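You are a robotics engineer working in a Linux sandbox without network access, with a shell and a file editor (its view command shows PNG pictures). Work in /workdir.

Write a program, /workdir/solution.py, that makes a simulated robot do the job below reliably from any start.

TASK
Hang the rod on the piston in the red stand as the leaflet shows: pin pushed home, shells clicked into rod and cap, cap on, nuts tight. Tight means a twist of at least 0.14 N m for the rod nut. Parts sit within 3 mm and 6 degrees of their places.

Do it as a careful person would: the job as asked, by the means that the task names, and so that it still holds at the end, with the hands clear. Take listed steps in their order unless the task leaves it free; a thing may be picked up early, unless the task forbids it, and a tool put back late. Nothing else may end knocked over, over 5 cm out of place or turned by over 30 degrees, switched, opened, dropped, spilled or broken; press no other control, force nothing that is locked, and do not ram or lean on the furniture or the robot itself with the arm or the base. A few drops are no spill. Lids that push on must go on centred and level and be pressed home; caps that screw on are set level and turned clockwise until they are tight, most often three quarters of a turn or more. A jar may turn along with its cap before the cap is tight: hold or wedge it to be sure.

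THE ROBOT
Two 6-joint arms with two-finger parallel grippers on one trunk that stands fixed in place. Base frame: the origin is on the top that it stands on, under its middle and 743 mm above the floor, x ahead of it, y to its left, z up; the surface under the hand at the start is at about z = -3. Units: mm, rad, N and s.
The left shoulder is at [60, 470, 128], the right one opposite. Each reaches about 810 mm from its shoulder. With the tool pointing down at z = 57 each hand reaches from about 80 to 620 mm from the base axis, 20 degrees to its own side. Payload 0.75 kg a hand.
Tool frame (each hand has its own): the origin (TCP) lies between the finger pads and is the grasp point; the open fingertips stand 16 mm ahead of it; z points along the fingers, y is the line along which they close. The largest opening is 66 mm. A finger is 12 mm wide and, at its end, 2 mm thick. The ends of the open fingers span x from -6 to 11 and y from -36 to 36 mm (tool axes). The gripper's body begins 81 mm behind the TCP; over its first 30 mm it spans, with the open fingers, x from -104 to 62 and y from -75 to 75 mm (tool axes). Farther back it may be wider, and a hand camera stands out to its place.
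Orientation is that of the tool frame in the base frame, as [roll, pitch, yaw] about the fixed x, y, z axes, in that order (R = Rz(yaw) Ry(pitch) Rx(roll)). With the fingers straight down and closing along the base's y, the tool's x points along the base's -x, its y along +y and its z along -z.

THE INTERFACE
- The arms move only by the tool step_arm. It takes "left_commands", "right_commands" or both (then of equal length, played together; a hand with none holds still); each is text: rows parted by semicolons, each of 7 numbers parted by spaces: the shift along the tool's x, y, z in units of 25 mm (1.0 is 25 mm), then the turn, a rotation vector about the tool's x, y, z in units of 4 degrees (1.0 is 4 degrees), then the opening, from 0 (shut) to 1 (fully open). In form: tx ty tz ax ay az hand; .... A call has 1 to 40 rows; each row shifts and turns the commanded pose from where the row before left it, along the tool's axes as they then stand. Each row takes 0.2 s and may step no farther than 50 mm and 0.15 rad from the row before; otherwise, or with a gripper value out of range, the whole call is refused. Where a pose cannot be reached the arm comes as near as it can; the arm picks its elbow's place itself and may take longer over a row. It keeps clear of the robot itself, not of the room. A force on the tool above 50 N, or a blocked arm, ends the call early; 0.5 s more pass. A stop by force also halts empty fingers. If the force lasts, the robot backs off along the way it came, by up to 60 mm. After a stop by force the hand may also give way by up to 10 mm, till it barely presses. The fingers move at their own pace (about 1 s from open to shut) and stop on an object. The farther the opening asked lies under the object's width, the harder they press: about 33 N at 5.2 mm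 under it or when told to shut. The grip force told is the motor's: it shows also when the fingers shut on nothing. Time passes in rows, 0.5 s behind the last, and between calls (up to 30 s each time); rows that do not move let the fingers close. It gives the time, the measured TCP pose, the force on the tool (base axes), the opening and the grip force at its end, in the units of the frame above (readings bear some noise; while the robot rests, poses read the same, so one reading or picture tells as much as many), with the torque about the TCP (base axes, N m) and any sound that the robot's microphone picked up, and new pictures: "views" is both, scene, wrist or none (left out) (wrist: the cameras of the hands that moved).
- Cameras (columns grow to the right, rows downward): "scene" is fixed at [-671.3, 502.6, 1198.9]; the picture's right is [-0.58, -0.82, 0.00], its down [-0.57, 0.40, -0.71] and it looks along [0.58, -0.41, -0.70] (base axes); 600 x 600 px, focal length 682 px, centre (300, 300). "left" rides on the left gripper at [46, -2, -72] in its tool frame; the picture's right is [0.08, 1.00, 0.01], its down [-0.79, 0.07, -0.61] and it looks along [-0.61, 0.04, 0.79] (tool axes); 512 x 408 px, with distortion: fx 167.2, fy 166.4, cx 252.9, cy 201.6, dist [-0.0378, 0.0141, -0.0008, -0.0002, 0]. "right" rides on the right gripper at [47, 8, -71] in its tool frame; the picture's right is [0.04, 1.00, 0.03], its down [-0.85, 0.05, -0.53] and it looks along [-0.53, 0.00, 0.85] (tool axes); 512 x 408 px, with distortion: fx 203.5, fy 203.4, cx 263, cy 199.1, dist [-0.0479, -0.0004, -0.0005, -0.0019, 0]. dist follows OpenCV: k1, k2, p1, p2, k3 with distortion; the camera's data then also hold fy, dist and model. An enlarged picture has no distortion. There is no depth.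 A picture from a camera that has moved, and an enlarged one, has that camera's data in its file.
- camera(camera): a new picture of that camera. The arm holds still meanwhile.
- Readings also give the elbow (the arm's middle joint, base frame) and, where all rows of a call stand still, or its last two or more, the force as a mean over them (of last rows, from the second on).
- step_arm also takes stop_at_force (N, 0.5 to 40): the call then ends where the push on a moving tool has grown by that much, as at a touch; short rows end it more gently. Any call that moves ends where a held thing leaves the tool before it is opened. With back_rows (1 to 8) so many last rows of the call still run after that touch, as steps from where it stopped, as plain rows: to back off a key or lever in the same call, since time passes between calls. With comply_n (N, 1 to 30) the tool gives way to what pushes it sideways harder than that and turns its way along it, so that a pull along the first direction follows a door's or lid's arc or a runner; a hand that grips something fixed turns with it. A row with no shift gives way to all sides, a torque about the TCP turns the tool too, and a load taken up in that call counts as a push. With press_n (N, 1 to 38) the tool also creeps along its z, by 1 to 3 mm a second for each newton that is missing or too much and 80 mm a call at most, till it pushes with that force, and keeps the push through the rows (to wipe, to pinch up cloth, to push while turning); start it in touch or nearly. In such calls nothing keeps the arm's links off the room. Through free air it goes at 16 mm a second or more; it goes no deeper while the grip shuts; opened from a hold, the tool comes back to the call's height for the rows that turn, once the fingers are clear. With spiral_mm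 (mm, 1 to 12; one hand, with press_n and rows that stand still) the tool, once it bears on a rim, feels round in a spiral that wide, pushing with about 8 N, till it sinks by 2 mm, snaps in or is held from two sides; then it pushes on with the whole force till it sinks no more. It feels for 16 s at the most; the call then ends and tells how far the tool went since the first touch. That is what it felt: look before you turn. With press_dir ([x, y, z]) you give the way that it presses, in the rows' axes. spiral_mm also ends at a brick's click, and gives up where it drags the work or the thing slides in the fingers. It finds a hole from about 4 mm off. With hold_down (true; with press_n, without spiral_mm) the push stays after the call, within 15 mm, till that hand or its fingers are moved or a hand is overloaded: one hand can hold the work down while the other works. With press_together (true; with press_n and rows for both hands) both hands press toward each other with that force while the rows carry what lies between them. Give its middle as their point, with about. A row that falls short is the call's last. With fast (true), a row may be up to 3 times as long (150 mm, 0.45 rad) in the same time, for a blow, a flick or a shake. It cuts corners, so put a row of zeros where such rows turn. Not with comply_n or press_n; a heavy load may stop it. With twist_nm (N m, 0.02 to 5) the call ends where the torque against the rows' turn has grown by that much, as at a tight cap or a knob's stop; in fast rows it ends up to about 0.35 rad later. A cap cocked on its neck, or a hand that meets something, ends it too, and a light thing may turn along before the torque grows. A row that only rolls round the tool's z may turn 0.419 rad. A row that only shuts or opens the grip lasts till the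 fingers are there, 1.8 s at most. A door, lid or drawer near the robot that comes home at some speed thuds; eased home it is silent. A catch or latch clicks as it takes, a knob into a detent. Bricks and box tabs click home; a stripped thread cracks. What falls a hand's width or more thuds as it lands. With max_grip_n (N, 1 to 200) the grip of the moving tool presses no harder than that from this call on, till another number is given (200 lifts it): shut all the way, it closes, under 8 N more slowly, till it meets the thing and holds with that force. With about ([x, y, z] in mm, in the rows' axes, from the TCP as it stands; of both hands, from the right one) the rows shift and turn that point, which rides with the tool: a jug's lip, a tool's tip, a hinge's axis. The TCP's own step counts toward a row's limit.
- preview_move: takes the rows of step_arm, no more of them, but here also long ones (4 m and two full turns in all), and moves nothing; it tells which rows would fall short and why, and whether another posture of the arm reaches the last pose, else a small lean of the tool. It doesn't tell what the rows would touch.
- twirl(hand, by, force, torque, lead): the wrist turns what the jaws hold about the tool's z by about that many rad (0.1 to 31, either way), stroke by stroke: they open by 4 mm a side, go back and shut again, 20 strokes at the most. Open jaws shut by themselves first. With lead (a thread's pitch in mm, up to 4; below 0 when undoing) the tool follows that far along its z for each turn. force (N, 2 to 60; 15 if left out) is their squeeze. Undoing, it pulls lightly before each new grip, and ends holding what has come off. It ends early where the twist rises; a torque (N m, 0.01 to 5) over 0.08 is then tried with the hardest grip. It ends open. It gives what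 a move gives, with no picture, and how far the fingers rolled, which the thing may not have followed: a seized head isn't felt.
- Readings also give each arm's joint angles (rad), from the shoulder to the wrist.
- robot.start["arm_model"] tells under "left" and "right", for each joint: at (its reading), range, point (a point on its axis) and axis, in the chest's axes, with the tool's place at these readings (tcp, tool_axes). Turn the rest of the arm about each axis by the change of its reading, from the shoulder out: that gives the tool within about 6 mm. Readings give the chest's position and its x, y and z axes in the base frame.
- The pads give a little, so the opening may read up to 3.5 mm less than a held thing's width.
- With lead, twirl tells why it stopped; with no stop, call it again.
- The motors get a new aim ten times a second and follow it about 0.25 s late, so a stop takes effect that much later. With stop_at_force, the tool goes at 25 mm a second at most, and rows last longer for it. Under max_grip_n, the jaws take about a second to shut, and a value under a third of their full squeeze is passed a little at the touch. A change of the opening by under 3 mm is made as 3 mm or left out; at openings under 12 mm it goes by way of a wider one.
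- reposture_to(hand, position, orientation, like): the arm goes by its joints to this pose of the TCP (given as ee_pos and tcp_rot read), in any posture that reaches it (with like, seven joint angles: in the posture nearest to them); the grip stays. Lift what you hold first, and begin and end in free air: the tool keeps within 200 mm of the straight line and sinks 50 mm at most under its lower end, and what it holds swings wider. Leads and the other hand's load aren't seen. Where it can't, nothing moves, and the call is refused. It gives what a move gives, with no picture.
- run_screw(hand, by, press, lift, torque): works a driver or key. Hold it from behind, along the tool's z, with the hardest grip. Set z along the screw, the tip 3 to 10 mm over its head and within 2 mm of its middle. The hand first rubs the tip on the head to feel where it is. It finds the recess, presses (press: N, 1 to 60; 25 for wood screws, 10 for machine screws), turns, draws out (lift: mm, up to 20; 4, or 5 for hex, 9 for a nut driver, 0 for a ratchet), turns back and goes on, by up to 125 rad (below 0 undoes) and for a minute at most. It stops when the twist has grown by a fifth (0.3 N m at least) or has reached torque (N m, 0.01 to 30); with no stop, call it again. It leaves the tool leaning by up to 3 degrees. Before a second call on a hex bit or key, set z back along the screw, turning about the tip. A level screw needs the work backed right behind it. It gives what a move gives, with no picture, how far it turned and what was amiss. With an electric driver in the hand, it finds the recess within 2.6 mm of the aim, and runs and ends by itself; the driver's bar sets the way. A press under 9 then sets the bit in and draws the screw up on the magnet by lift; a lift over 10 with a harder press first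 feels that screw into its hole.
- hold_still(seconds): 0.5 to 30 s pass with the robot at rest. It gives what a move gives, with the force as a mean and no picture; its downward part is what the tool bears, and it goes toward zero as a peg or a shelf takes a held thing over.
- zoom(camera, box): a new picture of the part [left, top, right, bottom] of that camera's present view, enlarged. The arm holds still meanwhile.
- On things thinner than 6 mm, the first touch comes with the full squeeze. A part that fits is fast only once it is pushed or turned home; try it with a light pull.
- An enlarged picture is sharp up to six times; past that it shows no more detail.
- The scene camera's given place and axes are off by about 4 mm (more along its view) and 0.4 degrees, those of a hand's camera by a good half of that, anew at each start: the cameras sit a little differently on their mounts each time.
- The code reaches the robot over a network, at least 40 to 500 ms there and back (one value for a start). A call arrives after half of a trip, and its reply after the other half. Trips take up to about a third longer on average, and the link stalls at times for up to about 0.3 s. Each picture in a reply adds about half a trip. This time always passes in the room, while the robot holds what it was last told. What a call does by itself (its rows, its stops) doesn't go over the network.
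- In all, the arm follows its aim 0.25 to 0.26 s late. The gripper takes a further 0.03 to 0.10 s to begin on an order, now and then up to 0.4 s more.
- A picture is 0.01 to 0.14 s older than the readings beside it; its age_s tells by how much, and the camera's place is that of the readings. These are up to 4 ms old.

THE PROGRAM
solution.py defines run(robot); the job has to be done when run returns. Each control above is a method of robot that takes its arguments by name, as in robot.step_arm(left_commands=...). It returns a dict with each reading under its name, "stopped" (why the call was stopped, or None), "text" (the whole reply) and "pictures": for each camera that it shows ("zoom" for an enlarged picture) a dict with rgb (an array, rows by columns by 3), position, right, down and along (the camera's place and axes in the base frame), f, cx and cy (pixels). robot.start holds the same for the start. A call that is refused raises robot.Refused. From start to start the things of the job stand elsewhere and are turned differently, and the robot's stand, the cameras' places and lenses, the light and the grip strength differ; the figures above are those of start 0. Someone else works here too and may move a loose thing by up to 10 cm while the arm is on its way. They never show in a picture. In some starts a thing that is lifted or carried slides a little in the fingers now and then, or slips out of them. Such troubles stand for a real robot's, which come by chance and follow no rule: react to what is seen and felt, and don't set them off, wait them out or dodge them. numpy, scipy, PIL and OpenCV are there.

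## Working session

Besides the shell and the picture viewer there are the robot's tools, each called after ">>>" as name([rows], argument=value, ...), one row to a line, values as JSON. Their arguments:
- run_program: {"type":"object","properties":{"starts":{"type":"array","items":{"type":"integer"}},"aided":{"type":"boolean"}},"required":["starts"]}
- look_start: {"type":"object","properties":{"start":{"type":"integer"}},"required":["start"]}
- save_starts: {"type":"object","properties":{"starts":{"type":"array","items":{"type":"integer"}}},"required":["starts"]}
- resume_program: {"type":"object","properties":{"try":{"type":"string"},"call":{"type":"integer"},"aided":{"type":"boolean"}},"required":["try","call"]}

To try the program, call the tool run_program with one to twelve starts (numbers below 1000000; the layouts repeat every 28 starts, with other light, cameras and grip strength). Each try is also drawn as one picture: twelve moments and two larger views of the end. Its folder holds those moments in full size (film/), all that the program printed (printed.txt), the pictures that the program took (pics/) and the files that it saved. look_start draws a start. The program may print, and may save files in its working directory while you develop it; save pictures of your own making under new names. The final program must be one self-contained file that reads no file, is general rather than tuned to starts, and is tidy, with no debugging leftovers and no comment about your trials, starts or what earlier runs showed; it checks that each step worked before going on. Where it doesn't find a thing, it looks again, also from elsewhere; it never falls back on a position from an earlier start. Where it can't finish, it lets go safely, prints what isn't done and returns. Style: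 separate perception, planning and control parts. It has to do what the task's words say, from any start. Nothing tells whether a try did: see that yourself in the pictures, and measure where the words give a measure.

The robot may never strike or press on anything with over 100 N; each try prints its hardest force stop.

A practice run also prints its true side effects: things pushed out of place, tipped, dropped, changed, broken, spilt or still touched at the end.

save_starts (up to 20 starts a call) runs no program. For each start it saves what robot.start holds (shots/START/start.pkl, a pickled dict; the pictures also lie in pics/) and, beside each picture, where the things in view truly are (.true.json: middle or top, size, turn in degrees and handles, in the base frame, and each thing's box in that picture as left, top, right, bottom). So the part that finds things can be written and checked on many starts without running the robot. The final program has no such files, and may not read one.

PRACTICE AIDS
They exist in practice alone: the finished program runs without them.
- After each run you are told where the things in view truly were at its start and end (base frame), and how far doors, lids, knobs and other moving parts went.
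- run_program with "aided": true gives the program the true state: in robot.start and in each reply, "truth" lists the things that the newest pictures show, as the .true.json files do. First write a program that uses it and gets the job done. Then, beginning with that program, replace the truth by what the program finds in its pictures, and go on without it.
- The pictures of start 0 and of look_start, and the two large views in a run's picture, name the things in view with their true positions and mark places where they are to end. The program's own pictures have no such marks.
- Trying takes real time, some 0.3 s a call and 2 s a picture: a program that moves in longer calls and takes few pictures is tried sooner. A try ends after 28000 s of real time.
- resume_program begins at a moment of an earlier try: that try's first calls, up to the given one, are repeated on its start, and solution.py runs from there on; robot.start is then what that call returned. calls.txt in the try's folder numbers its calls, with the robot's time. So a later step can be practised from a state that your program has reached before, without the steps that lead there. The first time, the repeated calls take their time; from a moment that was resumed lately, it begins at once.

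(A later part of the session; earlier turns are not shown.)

```bash
cd /workdir; wc -l dev/src/* 2>/dev/null || ls dev
```

```text
__pycache__
build.sh
col0.py
dbg.py
dims.py
dims2.py
e1.py
e10.py
e11.py
e12.py
e13.py
e14.py
e15.py
e2.py
e3.py
e4.py
e5.py
e6.py
e7.py
e8.py
e9.py
fing.py
kin0.py
last.py
lib.py
lint.py
loc.pkl
loc0.py
models0.py
mont.py
o.sh
ov.py
p.sh
pics.py
q.sh
rect.py
s.sh
solution_041.py
solution_049.py
solution_055.py
sub.py
t1.py
t10.py
t11.py
t12.py
t13.py
t14.py
t15.py
t16.py
t17.py
t18.py
t19.py
t2.py
t20.py
t21.py
t22.py
t23.py
t24.py
t25.py
t26.py
t27.py
t28.py
t29.py
t3.py
t30.py
t31.py
t32.py
t33.py
t4.py
t5.py
t6.py
t7.py
t8.py
t9.py
tl.py
tr.py
v1.py
```

```bash
cd /workdir; ls src; wc -l src/*; cat src/12_edges.py src/13_parts.py
```

```text
00_head.py
10_view.py
11_shapes.py
12_edges.py
13_parts.py
14_search.py
20_kinematics.py
21_calibration.py
22_space.py
23_grasps.py
24_planner.py
30_arm.py
31_hand.py
32_cell.py
33_scout.py
34_handling.py
35_nuts.py
36_job.py
   102 src/00_head.py
   230 src/10_view.py
   118 src/11_shapes.py
   129 src/12_edges.py
   238 src/13_parts.py
   121 src/14_search.py
    84 src/20_kinematics.py
   101 src/21_calibration.py
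   209 src/22_space.py
    85 src/23_grasps.py
   211 src/24_planner.py
   141 src/30_arm.py
   125 src/31_hand.py
   259 src/32_cell.py
   122 src/33_scout.py
   156 src/34_handling.py
    83 src/35_nuts.py
   422 src/36_job.py
  2936 total
FAINT, CLEAR, SURE = 0.2, 0.26, 0.45  # scores of a fit that may be right, can be used, and leaves no doubt


class EdgeSearch:
    """Contours that a view shows near a body's edges, and how those edges move with the body's pose."""

    def __init__(self, fit, index):
        view, T = fit.views[index], fit.T
        points, tangents = fit.shape.seen(view, T)
        self.index, self.points, self.count = index, points, len(points)
        if not self.count:
            return
        arms = (points - fit.pivot) * fit.size
        world = apply(T, fit.pivot + arms)
        self.uv = view.project(world)
        lens = np.stack([view.project(world + 0.01 * axis) - self.uv for axis in T[:3, :3].T], axis=2) / 0.01
        along = np.einsum('nij,nj->ni', lens, tangents)
        self.normals = unit(along) @ np.array([[0, 1], [-1, 0]])
        across = np.einsum('ni,nij->nj', self.normals, lens)
        self.J = np.column_stack([across, np.cross(arms, across), np.sum(arms * across, axis=1)])
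        self.pixel = np.median(view.pixel_size(world))
        self.length = np.minimum(norm(along) * self.pixel, 1)
        reach = 2.5 * norm(self.J @ fit.doubt).mean() + (0.4 + 2.5 * fit.slack) / self.pixel
        self.find_contours(view, int(np.clip(reach, 3, 70)) + 2)

    def find_contours(self, view, reach):
        """Keeps the four best contours across each edge point: their offsets in pixels and their strengths."""
        steps = np.arange(-reach, reach + 1)
        grid = (self.uv[:, None] + steps[:, None] * self.normals[:, None]).astype(np.float32)
        field = cv2.remap(view.contours(), grid, None, cv2.INTER_LINEAR)
        u, v = self.normals.T[..., None]
        profile = np.sqrt(np.maximum(field[..., 0] * (u * u - v * v) + field[..., 1] * 2 * u * v, 0))
        a, b, c = profile[:, :-2], profile[:, 1:-1], profile[:, 2:]
        peaks = np.where((b > a) & (b >= c), b, 0)
        best = np.argsort(-peaks * np.exp(-(steps[1:-1] / reach) ** 2), axis=1)[:, :4]
        offsets = steps[1:-1] + np.clip((c - a) / np.maximum(4 * b - 2 * a - 2 * c, 1e-6), -0.5, 0.5)
        self.offsets, peaks = np.take_along_axis(offsets, best, 1), np.take_along_axis(peaks, best, 1)
        self.strengths = peaks ** 2 / (peaks ** 2 + 1) * (0.6 + 0.4 * peaks / (peaks + 4))

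    def support(self, moves, width):
        """How well each contour suits edges moved by so many pixels."""
        return self.strengths * np.exp(-0.5 * ((self.offsets - moves[..., None]) / width) ** 2)

    def rate(self, moves, width):
        """Summed support for many sets of moves."""
        table = self.support(np.arange(-80, 81)[:, None], max(width / self.pixel, 1)).max(-1) * self.length
        rows = np.clip(moves + 80.5, 0, 160).astype(int)
        return table[rows, np.arange(self.count)].sum(1)


class Fit:
    """The pose at which a body's edges lie on the contours of some views.

    The spread gives the doubt in the first guess: three shifts and three turns, along the body's
    axes and about a pivot, and its size. Each view may itself be off by slack mm; the views come
    back set right. The score is the share of the edges that were found.
    """

    def __init__(self, shape, views, T, spread, slack=0.3, pivot=None):
        self.shape, self.views, self.slack = shape, list(views), slack
        self.pivot = shape.middle if pivot is None else np.asarray(pivot, float)
        self.spread = np.r_[spread, 1e-5][:7]
        self.x, self.doubt, self.slides = np.zeros(7), np.diag(self.spread), np.zeros((len(views), 2))
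        self.T, self.size, self.score, self.count = T, 1., 0., 0
        for stage in (self.explore, self.explore, self.register, self.refine, self.refine):
            searches = [EdgeSearch(self, index) for index in range(len(views))]
            self.searches = [s for s in searches if s.count >= 8]
            if not self.searches:
                return
            self.x = self.x + stage()
            self.T = T @ shift(self.pivot) @ twist(self.x) @ shift(-self.pivot)
            self.size = 1 + self.x[6]

    def explore(self):
        """Random search that closes in on the best supported pose."""
        random = np.random.default_rng(0)
        mean, root, length = np.zeros(7), self.doubt, sum(s.length.sum() for s in self.searches)
        for _ in range(4):
            trials = mean + random.standard_normal((300, 7)) @ root.T
            width = max(0.3 * np.mean([norm(s.J @ root).mean() * s.pixel for s in self.searches]), self.slack)
            merit = sum(s.rate(trials @ s.J.T, width) for s in self.searches) / length
            best = trials[np.argsort(0.004 * norm((self.x + trials) / self.spread) ** 2 - merit)[:20]]
            mean = np.average(best, axis=0, weights=1 / np.arange(1, 21))
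            root = np.linalg.cholesky(np.cov(best.T) * 0.8 + root @ root.T * 0.06)
        self.doubt = np.linalg.cholesky(root @ root.T + self.doubt @ self.doubt.T * 0.04)
        return mean

    def register(self):
        """Slides each view on its own to where it suits the body best."""
        grid = np.mgrid[-2.5:2.6:0.25, -2.5:2.6:0.25].reshape(2, -1).T
        for s in self.searches:
            slides = grid * self.slack / s.pixel
            merit = s.rate(slides @ s.normals.T, 0.3) / s.length.sum() - 0.006 * norm(grid) ** 2
            self.slide(s.index, slides[np.argmax(merit)])
        return np.zeros(7)

    def slide(self, index, pixels):
        self.views[index] = self.views[index].slid(pixels)
        self.slides[index] += pixels

    def seen_by(self, index):
        """The body's pose if one of the views was right all along."""
        view = self.views[index]
        return shift(view.T[:3, :2] @ view.offset * view.pixel_size(apply(self.T, self.pivot))) @ self.T

    def refine(self):
        """Least squares on the nearest contours."""
        so_far = np.concatenate([self.x] + [self.slides[s.index] for s in self.searches])
        n = len(so_far)
        prior = 1 / np.r_[self.spread, np.repeat([self.slack / s.pixel for s in self.searches], 2)] ** 2
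        step = np.zeros(n)
        for width in (2.5, 2.5, 1.8, 1.3, 1, 1):
            H, g, found = np.diag(prior), -prior * so_far, 0
            for i, s in enumerate(self.searches):
                J = np.pad(s.J, ((0, 0), (0, n - 7)))
                J[:, 7 + 2 * i:9 + 2 * i] = s.normals
                noise = np.hypot(0.6, 0.12 / s.pixel)
                support = s.support(J @ step, width * noise)
                offsets = s.offsets[np.arange(s.count), support.argmax(1)]
                s.found = support.max(1) * s.length
                weighted = J.T * s.found * min(1, 60 / s.count) / noise ** 2
                H, g, found = H + weighted @ J, g + weighted @ offsets, found + s.found.sum()
            step = np.linalg.solve(H, g)
        for s, pixels in zip(self.searches, step[7:].reshape(-1, 2)):
            self.slide(s.index, pixels)
        self.count = sum(s.length.sum() for s in self.searches)
        self.score = found / self.count
        self.doubt = np.linalg.cholesky(np.linalg.inv(H)[:7, :7])
        return step[:7]
# Measures of a kit of size 1. Each part's x runs along the pin; z points from the piston to the nuts.
BORE_HEIGHT, BOSS_FACE = 41.9, 30.9
ROD_LENGTH, STUD_OFFSET, STUD_TOP = 124.5, 30.35, 157.6
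PIN_HALF, PIN_RADIUS = 29.9, 9.45
SHELL_RADIUS, LUG_HEIGHT, CAP_HEIGHT = 22.8, 23.6, 30.7
NUT_HEIGHT, PITCH = 12.1, 1.25
PLATE_HEIGHT, PIN_REST_HEIGHT = 12., 21.5


def both_sides(solids):
    return [solid for side in (-1, 1) for solid in solids(side)]


def stand_solids():
    """The stand, from the bench up."""
    jaw = [(49.8, 91.7), (49.8, 109.5), (16.7, 109.5), (13.7, 106.5), (13.7, 97.6)]
    return [Prism(2, (1.4, 10.55), oblong(-54.7, 54.7, -74.6, 74.6)),
            Prism(2, (11.3, 22.8), arc(46.3), arc(38.9))] + both_sides(lambda s: [
                Prism(0, (-12, 12), [(s * y, z) for y, z in jaw]),
                Prism(2, (11.3, 109.5), oblong(-11.8, 11.8, 49.9 * s, 61.65 * s)),
                *[Prism(2, (13.4, 17.7), hexagon(5.05, (x, 63.7 * s))) for x in (-43.8, 43.8)]])


def piston_solids():
    """The piston's bosses and skirt, placed like the stand."""
    return both_sides(lambda s: [
        Prism(0, (11.7 * s, BOSS_FACE * s), mirrored([(20.85, 27.2), (20.85, 51.7), (11.05, 58.35)]),
              arc(10.75, centre=(0, BORE_HEIGHT))),
        Prism(2, (27.2, 65.7), arc(37.9, 37.5 * s, 142.5 * s) + arc(33.7, 142.5 * s, 37.5 * s))])


def circlip_solids():
    """The opening in the circlip, in the piston's frame. The pin goes in along +x and stops there."""
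    return [Prism(0, (BOSS_FACE + 1.2, BOSS_FACE + 1.35), arc(7.55, centre=(0, BORE_HEIGHT)))]


def rod_solids():
    """The rod, from the middle of its small end."""
    big_end = [(13.7, 90.8), (22.8, 96.3), (37.9, 108.5), (37.9, ROD_LENGTH)] + arc(22.85, 0, -90, (0, ROD_LENGTH))
    return [Prism(0, (-11.05, 11.05), arc(13.05), arc(10.6)),
            Prism(0, (-10.4, 10.4), mirrored(big_end)),
            Prism(0, (-3, 3), mirrored([(7.05, 11), (10.7, 90.8)]))] + both_sides(lambda s: [
                Prism(0, (-8.95, 8.95), [(7.05 * s, 11), (10 * s, 9), (13.7 * s, 90.8), (10.7 * s, 90.8)]),
                Prism(2, (ROD_LENGTH, 142.5), arc(3.8, centre=(0, STUD_OFFSET * s))),
                Prism(2, (142.5, 156.6), arc(3.8, centre=(0, STUD_OFFSET * s)))])


def pin_solids(height=0.):
    outside, chamfer, inside = (arc(radius, centre=(0, height)) for radius in (PIN_RADIUS, 8.47, 5.3))
    return [Prism(0, (-28.95, 28.95), outside), Prism(0, (-PIN_HALF, PIN_HALF), chamfer, inside)]


def shell_solids():
    """A shell, from the middle of its circle, open toward +z."""
    return [Prism(0, (-9.5, 9.5), arc(SHELL_RADIUS, 0, -180) + arc(20.7, -180, 0))]


def cap_solids():
    """The cap, placed like a shell."""
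    ring = mirrored([(11.1, -CAP_HEIGHT), (22.9, -20.5)] + arc(22.85, 0, -90))
    return [Prism(0, (-10.45, 10.45), ring)] + both_sides(lambda s: [
        Prism(2, (-LUG_HEIGHT, 0), mirrored([(10.35, 22.9 * s), (10.35, 35 * s), (6.9, 37.75 * s)]),
              arc(4.2, centre=(0, STUD_OFFSET * s)))])


def nut_solids():
    """A nut, from the underside of its flange. The fingers find it narrowest along x."""
    return [Prism(2, (0, 1.5), arc(7.55), arc(4.1)), Prism(2, (1.5, NUT_HEIGHT), arc(6.9)[::4], arc(4.1))]


def box_solid(low, high):
    return Hull(corners(low, high))


def leaflet_solids():
    """The leaning sheet and its foot, from the middle of their common edge; the reader looks along +x."""
    return [Hull([(x + d, y, z) for x, z in ((0, 0), (147, 260)) for d in (0, 2) for y in (-206, 206)]),
            box_solid((0, -206, 0), (189, 206, 1))]


def tray_solids():
    return [box_solid((-19.9, -48.2, 0), (19.9, 48.2, 2.7))] + both_sides(lambda s: [
        box_solid((-11.6, 24.2 * s, 2.7), (11.6, 38 * s, 13.1)), box_solid((-11.6, 38.8 * s, 2.7), (11.6, 45.6 * s, 18.8))])


def cradle_solids():
    return [box_solid((-12, -80, 0), (12, 80, 2.7))] + both_sides(lambda s: [
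        Prism(0, (-6, 6), np.add(mirrored([(24.7, 2.7), (24.7, 27), (21.7, 27), (0, 5.1)]), (42.4 * s, 0)))])


def pin_rest_solids():
    return [box_solid((-35, -18, 0), (35, 18, 2.7))] + both_sides(lambda s: [
        Prism(0, (18 * s, 26 * s), mirrored([(11, 2.7), (11, 16.2), (8, 16.2), (0, 8.2)]))])


def finger_solid(side, width=0., margin=0.):
    """The front of a finger in the tool's frame."""
    outline = [(-1.6 - margin, 15.35 + margin, -0.15, 1.5), (8.5 + margin, 15.35 + margin, -0.15, 1.5),
               (17 + margin, -28, 4.45, 21), (-17.9 - margin, -28, 4.45, 21)]
    return Hull([(x, side * (width / 2 + y), z) for x, z, inner, outer in outline
                 for y in (inner - margin / 2, outer + margin)])


TIP = np.array([3.45, 0, 15.35])
FINGERS = {side: Shape(finger_solid(side, margin=0.8),
                       Hull([(x, side * y, z) for x, z in ((-19, -28), (19, -28), (29, -44), (29, -75), (-28, -75),
                                                           (-28, -50)) for y in (4.5, 27)])) for side in (-1, 1)}
PALM = Shape(box_solid((-20, -77, -102), (20, 77, -73)), box_solid((-116, -23, -140), (13, 23, -94)),
             box_solid((-35, -35, -220), (35, 35, -133)))
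HAND_CAMERA = Shape(box_solid((-10, -10, -20), (10, 30, -1)))
LINK = Shape(box_solid((-32, -32, -30), (32, 32, 330)))
ARM_BASE = Shape(box_solid((-200, -100, -20), (100, 100, 60)))
MAST = Shape(Prism(2, (0, 500), arc(18)))
MAST_POSE = frame([-156, 0, 470], EY, [0, 0, 100])
MAST_FOOT = Shape(Prism(2, (0, 1), arc(55.3)), Prism(2, (1, 45), arc(50)), box_solid((-34, -34, 45), (34, 34, 64.5)),
                  Prism(2, (64.5, 85), arc(32)), box_solid((-22, -22, 91), (22, 22, 101.5)))


class Part:
    """A thing on the bench and where it was last known to be."""

    def __init__(self, name, solids, weight=0., balance=(0, 0, 0), twins=(), rests=()):
        self.name, self.solids = name, solids
        self.twins = [np.eye(4), *twins]  # turns after which it looks the same
        self.rests = list(rests) or [np.eye(4)]  # the ways in which it can lie, the most usual first
        self.unit_load = weight, np.array(balance, float)
        self.T, self.base, self.seat = None, None, None
        self.origins = []  # the poses from which it has been picked up
        self.lost = True  # it has to be looked for before it can be used
        self.resize(1.)

    def resize(self, size):
        self.size, self.shape = size, Shape(*self.solids, size=size)
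        self.weight, self.balance = self.unit_load[0] * size ** 3, self.unit_load[1] * size
        self.extent, points = norm(self.shape.high - self.shape.low), self.shape.edges[:, 0]
        self.outline = points[np.unique(np.round(points / 9), axis=0, return_index=True)[1]]

    def corners(self):
        return apply(self.T, self.shape.corners)

    def middle(self):
        return apply(self.T, self.shape.middle)

    def lying(self, rest, height=0.):
        """Its pose when it lies in one of its ways, with its middle over the origin."""
        x, y, _ = apply(rest, self.shape.middle)
        return shift([-x, -y, height - apply(rest, self.shape.corners)[:, 2].min()]) @ rest

    def ways(self, count=None):
        """Its poses in the most usual ways to lie, on the bench and on a plate or a rest."""
        return [self.lying(rest, height) for rest in self.rests[:count] for height in (0, PLATE_HEIGHT * self.size)]

    def offset(self, T):
        """Its shift and turn from pose T, in the axes of that pose."""
        return min((untwist(inv(T) @ self.T @ twin) for twin in self.twins), key=lambda x: norm(x[3:]))

    def found(self, T, base=None):
        """Notes its pose, and the part with which it moves from now on, if any."""
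        self.T, self.lost, self.base, self.seat = T, False, base, base and inv(base.T) @ T


def lying_spread(T, length, angle):
    """The doubt in a pose, along its own axes, for a thing that can only have slid over the bench."""
    upright = np.abs(T[2, :3]) > 0.7
    return np.r_[np.where(upright, 0.5, length), np.where(upright, angle, 0.02)]


def merit(part, fit):
    """How far a fit can be believed. Many things have the edges of a shell, so its lining has to be copper, too."""
    if part.name != 'shell':
        return fit.score
    lining, copper = part.size * np.array([(x, *point) for x in (-6, 0, 6) for point in arc(20.3, -165, -15)]), []
    for view in fit.views:
        points = apply(fit.T, lining[~part.shape.blocks(lining, apply(inv(fit.T), view.T[:3, 3]))])
        pixels = view.project(points[~view.hidden(points, part.shape)]).round().astype(int)
        copper += [view.rgb[row, column, 0] > 1.5 * view.rgb[row, column, 2] for column, row in pixels[view.holds(pixels)]]
    return fit.score * (0.72 if len(copper) < 8 else 0.85 if np.mean(copper) > 0.2 else 0.4)


def buried(fit, bodies):
    """Whether a fit reaches into other bodies, which are given as (shape, pose)."""
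    points = apply(fit.T, fit.shape.edges[::3, 0])
    return np.any([shape.holds(apply(inv(T), points)) for shape, T in bodies], axis=0).mean() > 0.03


def measure(part, views, T, spread, slack, pivot=None):
    """Fits a part near pose T, or farther off if that suits it clearly better. A part that does not show is lost."""
    fit = Fit(part.shape, views, T, spread, slack, pivot)
    for factor in (2, 4):
        if fit.score < SURE:
            wider = Fit(part.shape, views, T, factor * np.array(spread), slack, pivot)
            wider = Fit(part.shape, views, wider.T, spread, slack, pivot)
            fit = wider if wider.score > fit.score + 0.03 else fit
    if merit(part, fit) < CLEAR:
        part.lost = True
        raise Failed(f'the {part.name} is not where it should be')
    return fit


class Kit:
    """The parts of the job. They all come in one size."""

    def __init__(self):
        half_turn = [turn(2, np.pi)]
        upright, flat, overturned = (turn(1, angle * DEG) for angle in (0, 90, 180))
        self.size = 1.
        self.leaflet = Part('leaflet', leaflet_solids())
        self.tray = Part('tray', tray_solids(), twins=half_turn)
        self.cradle = Part('cradle', cradle_solids(), twins=half_turn)
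        self.pin_rest = Part('pin rest', pin_rest_solids(), twins=half_turn)
        self.stand = Part('stand', stand_solids(), twins=half_turn)
        self.piston = Part('piston', piston_solids(), twins=half_turn)
        self.rod = Part('rod', rod_solids(), 3.5, (0, 0, 78), half_turn, [flat])
        self.pin = Part('pin', pin_solids(), 0.9, rests=[upright, flat],
                        twins=[turn(2, i * np.pi) @ turn(0, i // 2 * 15 * DEG) for i in range(1, 48)])
        self.cap = Part('cap', cap_solids(), 1.6, (0, 0, -17), half_turn, [upright, flat, overturned, turn(0, np.pi / 2)])
        self.shells = [Part('shell', shell_solids(), 0.2, (0, 0, -14), half_turn, [upright, flat, overturned])
                       for _ in range(2)]
        self.nuts = [Part('nut', nut_solids(), 0.1, (0, 0, 6), [turn(2, i * np.pi / 3) for i in range(1, 6)],
                          [upright, flat, overturned]) for _ in range(2)]
        self.fixed = [self.stand, self.piston, self.tray, self.cradle, self.pin_rest]
        self.loose = [self.rod, self.pin, self.cap, *self.shells, *self.nuts]

    def resize(self, size):
        self.size = size
        for part in self.fixed + self.loose:
            part.resize(size)

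    def bore(self):
        return self.piston.T @ shift(EZ * BORE_HEIGHT * self.size)

    def big_end(self):
        """The big end's middle in the rod's frame."""
        return shift(EZ * ROD_LENGTH * self.size)

    def stud(self, side, height=STUD_TOP):
        """A place on a stud in the rod's frame."""
        return shift(np.array([0, side * STUD_OFFSET, height]) * self.size)
```

```bash
cd /workdir; cat src/14_search.py src/33_scout.py
```

```text
class Search:
    """Combs the bench for a part, by the level edges on which several views agree."""

    CELL, LAYER, SECTORS = 2, 3, 12  # mm a cell, mm between heights, directions of edges

    def __init__(self, bench, views):
        self.bench, self.views, self.layers = bench, views, {}
        self.size = tuple(n // self.CELL for n in bench.SIZE)
        self.fields = [self.field(view) for view in views]

    def cells(self, points):
        return (np.asarray(points)[..., :2] - self.bench.CORNER + 0.5) / self.CELL - 0.5

    def points(self, cells):
        return self.bench.points((np.asarray(cells) + 0.5) * self.CELL - 0.5)

    def field(self, view):
        """A view from above: its edges as doubled-angle vectors times its weight, and that weight."""
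        image = blur(self.bench.flatten(view, np.sqrt(view.rgb + np.float32(10))), 0.7)
        gx, gy = cv2.Sobel(image, -1, 1, 0), cv2.Sobel(image, -1, 0, 1)
        field = cv2.resize(np.dstack([(gx * gx - gy * gy).sum(2), 2 * (gx * gy).sum(2)]), self.size)
        weight = cv2.erode(cv2.resize(self.bench.sharpness(view), self.size), np.ones((3, 3)))
        coarse = cv2.resize(weight, None, fx=0.2, fy=0.2) > 0
        coarse[coarse] = ~view.hidden(self.points(np.argwhere(coarse)[:, ::-1] * 5 + 2) + 10 * EZ)
        weight *= cv2.resize(coarse.astype(np.float32), self.size)
        usual = np.percentile(norm(field[weight > 0]), 80) if weight.any() else 1
        return np.dstack([field * (weight / (norm(field) + np.float32(usual)))[..., None], weight])

    def layer(self, index):
        """For each direction, how surely there is an edge in each cell at one height."""
        if index not in self.layers:
            total = 0
            for view, field in zip(self.views, self.fields):
                share = index * self.LAYER / (view.T[2, 3] - self.bench.z)
                shrink = np.column_stack([np.eye(2) * (1 - share), self.cells(view.T[:3, 3]) * share])
                total = total + cv2.warpAffine(field, shrink, self.size)
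            mean = total[..., :2] / (total[..., 2:] + np.float32(0.1))
            turns = np.arange(self.SECTORS, dtype=np.float32) * np.float32(2 * np.pi / self.SECTORS)
            maps = [np.maximum(mean[..., 0] * np.cos(a) + mean[..., 1] * np.sin(a) - 0.3 * norm(mean), 0) for a in turns]
            self.layers[index] = [cv2.convertScaleAbs(m + cv2.dilate(m, None), alpha=180) for m in maps]
        return self.layers[index]

    def stencil(self, shape, T):
        """Level edge points, with their directions, that show from above when a body has pose T."""
        shown = []
        for x, y in hexagon(200):
            eye = apply(inv(T), (x, y, 500))
            edges = shape.facing(eye)
            shown.append(edges[~shape.blocks(edges[:, 0], eye), :2])
        edges = np.concatenate(shown)
        points, tangents = apply(T, edges[:, 0]), edges[:, 1] @ T[:3, :3].T
        level = np.flatnonzero((np.abs(tangents[:, 2]) < 0.8) & (points[:, 2] < 66))
        chosen = np.random.default_rng(0).choice(level, 120)
        return points[chosen], np.arctan2(tangents[chosen, 1], tangents[chosen, 0])

    def sweep(self, part, rest, window):
        """For each cell of a window, the best likeness to a part lying there, and the turn that gives it."""
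        points, headings = self.stencil(part.shape, rest)
        radius = norm(points[:, :2]).max()
        repeats = sum((rest @ twin @ inv(rest))[2, 2] > 0.99 for twin in part.twins)
        low, high = window
        best, turns = np.zeros((2, *(high - low)[::-1]), np.float32)
        for angle in np.linspace(0, 2 * np.pi / repeats, int(1.5 * radius / repeats) + 1, endpoint=False):
            offsets = np.round(points @ rot(2, angle).T / [self.CELL, self.CELL, self.LAYER]).astype(int)
            sectors = np.round((headings + angle + np.pi / 2) / np.pi * self.SECTORS).astype(int) % self.SECTORS
            likeness = np.zeros(best.shape, np.uint16)
            for offset, sector in zip(offsets, sectors):
                (x0, y0), (x1, y1) = np.maximum(low + offset[:2], 0), np.minimum(high + offset[:2], self.size)
                x, y = low + offset[:2]
                likeness[y0 - y:y1 - y, x0 - x:x1 - x] += self.layer(offset[2])[sector][y0:y1, x0:x1]
            turns[likeness > best] = angle
            best = np.maximum(best, likeness)
        return best / 255 / len(points), turns

    def taken(self, bodies, height):
        """The cells in which some bodies, given as (shape, pose), reach through a height."""
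        mask = np.zeros(self.size[::-1], np.uint8)
        for shape, T in bodies:
            for low, high in shape.boxes:
                points = apply(T, corners(low - 2, high + 2))
                if points[:, 2].min() < self.bench.z + height < points[:, 2].max():
                    cv2.fillConvexPoly(mask, cv2.convexHull(np.round(self.cells(points)).astype(np.int32)), 1)
        return mask > 0

    def guesses(self, part, rests, bodies, near, reach, count):
        """The likeliest (likeness, pose) of a part within reach of a place."""
        window = np.clip(self.cells(np.add(near[:2], [[-reach], [reach]])), [[0, 0], [9, 9]],
                         np.subtract(self.size, [[9], [0]])).astype(int)
        (x0, y0), (x1, y1) = window
        found, covered = [], 0
        if part.extent > 400:
            covered = cv2.resize(grow(grow(self.bench.bare, -25), 50).astype(np.uint8), self.size)
        for rest in rests:
            likeness, turns = self.sweep(part, rest, window)
            barred = self.taken(bodies, apply(rest, part.shape.middle)[2]) | (covered > 0)
            if apply(rest, part.shape.corners)[:, 2].min() > 1:
                barred |= ~self.taken(bodies, 2)
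            likeness[barred[y0:y1, x0:x1]] = 0
            for _ in range(count):
                _, peak, _, cell = cv2.minMaxLoc(likeness)
                found.append((peak, pose(rot(2, turns[cell[::-1]]), self.points(window[0] + cell)) @ rest))
                cv2.circle(likeness, cell, int(4 + part.extent / 12), 0, -1)
        return sorted(found, key=lambda guess: -guess[0])[:count]

    def best_views(self, part, T, count):
        """The views that show most of a part at pose T."""
        column, row = np.clip(self.cells(apply(T, part.outline)), 0, np.subtract(self.size, 1)).astype(int).T
        weights = np.array([field[row, column, 2].mean() for field in self.fields])
        return [self.views[i] for i in np.argsort(-weights)[:count] if weights[i] > 0]

    def candidates(self, part, rests, bodies, near=(0, 0), reach=2000, count=8, growth=1e-5):
        """Fits of a part that lies in one of some ways beside other bodies, the likeliest first.

        growth is the doubt in its size.
        """
        rated = []
        for likeness, T in self.guesses(part, rests, bodies, near, reach, count):
            spread = np.r_[np.maximum(lying_spread(T, 2.5, 0.06), np.repeat([1, 0], 3)), growth]
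            fit = Fit(part.shape, self.best_views(part, T, 5 + int(part.extent / 100)), T, spread, 0.5)
            rated.append((likeness + merit(part, fit) - 0.3 * buried(fit, bodies), fit))
        return [fit for _, fit in sorted(rated, key=lambda pair: -pair[0])]
class Scout:
    """Finds the things on the bench, and finds them again when they have gone."""

    REACH = 150  # mm round a place that one look covers

    def __init__(self, cell):
        self.cell, self.kit = cell, cell.kit

    def bodies(self, part):
        """What takes up room on the bench, besides this part."""
        cell = self.cell
        return ([(p.shape, p.T) for p in cell.things() if part not in (p, p.base)] + [(MAST_FOOT, cell.foot)]
                + [(ARM_BASE, shift([*arm.kin.shoulder[:2], 0])) for arm in cell.arms])

    def size_up(self, search, part, slides=(0,)):
        """Finds a large thing and its size; it may stand farther along its y than it first seems."""
        def ranked(fits):
            return sorted(fits, key=lambda fit: fit.score * np.sqrt(fit.count) * (buried(fit, bodies) / 2 - 1))

        bodies, shapes = self.bodies(part), [Shape(*part.solids, size=size) for size in (0.96, 1.06)]
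        spread = np.array([3, 0.02 * part.extent, 1, 0.005, 0.005, 0.02, 0.035])
        guesses = ranked(search.candidates(part, part.ways()[:1], bodies, growth=0.05))[:3]
        fit = ranked(Fit(shape, search.best_views(part, guess.T, 10), guess.T @ shift(y * EY), spread, 0.5, (0, 0, 0))
                     for guess, shape, y in itertools.product(guesses, shapes, slides))[0]
        part.resize(fit.shape.size * fit.size)
        fit = measure(part, search.best_views(part, fit.T, 10), fit.T, 0.4 * spread, 0.5, (0, 0, 0))
        part.resize(part.size * fit.size)
        part.found(fit.T)

    def take_stock(self):
        """Finds what the views of the survey show. The stand gives the size of the whole kit."""
        kit, search = self.kit, Search(self.cell.bench, self.cell.bench.views)
        for part in self.cell.things():
            part.T, part.lost = None, True
        laden_stand = Part('stand', stand_solids() + piston_solids(), twins=kit.stand.twins[1:])
        self.size_up(search, laden_stand)
        kit.resize(laden_stand.size)
        for part in (kit.stand, kit.piston):
            part.found(laden_stand.T)
        self.size_up(search, kit.leaflet, range(-100, 101, 25))
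        resting_pin = Part('pin on its rest', pin_rest_solids() + pin_solids(PIN_REST_HEIGHT), twins=kit.pin_rest.twins[1:])
        resting_pin.resize(kit.size)
        for part in (kit.rod, kit.cradle, kit.tray, resting_pin, kit.cap, *kit.shells, *kit.nuts):
            ways = part.ways(2) if part in kit.shells else part.ways()[:1]
            fit = search.candidates(part, ways, self.bodies(part), count=5)[0]
            if merit(part, fit) > CLEAR:
                part.found(fit.T)
                if part is resting_pin:
                    kit.pin_rest.found(fit.T)
                    kit.pin.found(fit.T @ shift(PIN_REST_HEIGHT * kit.size * EZ))

    def find_circlip(self):
        """Turns the piston's x toward the circlip. It is looked for in the bore that the scene camera faces."""
        piston, clip = self.kit.piston, Shape(*circlip_solids(), size=self.kit.size)
        facing, averted = sorted((piston.T @ twin for twin in piston.twins),
                                 key=lambda T: -apply(inv(T), self.cell.scene.T[:3, 3])[0])
        view = self.cell.picture(None, apply(facing, clip.corners))
        views = Fit(piston.shape, [view], facing, np.repeat([0.1, 0.001], 3), 1.).views
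        piston.found(facing if Fit(clip, views, facing, np.repeat([0.1, 0.001], 3), 0.1).score > SURE else averted)

    def overlook(self, place):
        """Views of the bench round a place, from the scene camera and from the hands' cameras on several sides."""
        cell, area = self.cell, place + corners(*np.outer([-1, 1], [self.REACH, self.REACH, 0]))
        views, sides = [], []
        for arm in sorted(cell.arms, key=lambda arm: (bool(arm.held), norm(arm.kin.shoulder - place))):
            for _, q in cell.viewpoints(arm, place, 230, 1.1, cell.space(arm, alone=True)):
                side = unit((arm.cal.tool(q) @ arm.cal.seat())[:3, 3] - place)
                if len(sides) < 4 and all(norm(side - other) > 0.4 for other in sides):
                    with contextlib.suppress(Failed):
                        cell.travel(arm, q)
                        if not arm.held:
                            arm.set_fingers(MAX_WIDTH)
                        cell.take_bearings(arm)
                        views += [cell.picture(arm, area)] + [cell.picture(None, area) for _ in range(len(sides) == 0)]
                        sides.append(side)
        return views or [cell.picture(None, area)]

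    def confirm(self, part, T):
        """Tests a guess in enlarged pictures. One clear view can refute it, but it takes two to bear it out."""
        def test():
            views = self.cell.pictures(part.corners())
            fit = Fit(part.shape, views, T, np.maximum(lying_spread(T, 2, 6 / part.extent), np.repeat([1, 0.08], 3)), 0.6)
            return Fit(part.shape, views, fit.T, np.repeat([1, 0.05], 3), 0.6)

        part.T = T
        fit = test()
        needed = 2 if merit(part, fit) > CLEAR else 1
        if sum(search.count > 60 for search in fit.searches) < needed and self.cell.look_at([part], part.middle()):
            return test()
        return fit

    def places(self, near):
        """Spots on the bench to look at: a given one, then all others, the nearest first."""
        grid = np.array([(x, y, self.cell.bench.z) for x in (70, 280, 490) for y in range(-440, 441, 220)])
        in_leaflet = -block_distances(np.array(part_blocks(self.kit.leaflet)), np.pad(grid + 50 * EZ, ((0, 0), (0, 1))))
        return [np.r_[near[:2], self.cell.bench.z], *sorted(grid[in_leaflet.max(1) < 40], key=lambda p: norm(p - near))]

    def comb(self, part, place):
        """Tested guesses for a part that lies near a place."""
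        last, part.T, bodies = part.T, None, self.bodies(part)
        try:
            search = Search(self.cell.bench, self.overlook(place))
            fits = search.candidates(part, part.ways(), bodies, place, self.REACH, 12)
            fits = [self.confirm(part, fit.T) for fit in fits[:3] if fit.score > FAINT]
            return [fit for fit in fits if not buried(fit, bodies)]
        finally:
            part.T = last

    def make_sure(self, part, *hints):
        """Looks for a part if it is lost: where it was, at some poses that it may have taken, and all over the bench."""
        if not part.lost:
            return
        near, part.base = (self.kit.stand if part.T is None else part).middle(), None
        guesses = [] if part.T is None else (*hints, *part.origins[-1:], part.T)
        guesses = [T for T in guesses if norm(apply(T, part.shape.middle) - near) < 100]
        for place in self.places(near):
            fits = self.comb(part, place) + [self.confirm(part, T) for T in guesses]
            best, guesses = max(fits, key=lambda fit: merit(part, fit), default=None), []
            if best and merit(part, best) > (CLEAR + SURE) / 2:
                last = best.T if part.T is None else part.T
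                return part.found(min((best.T @ twin for twin in part.twins), key=lambda T: gap(T, last)[1]))
        raise Failed(f'the {part.name} was not found')
```

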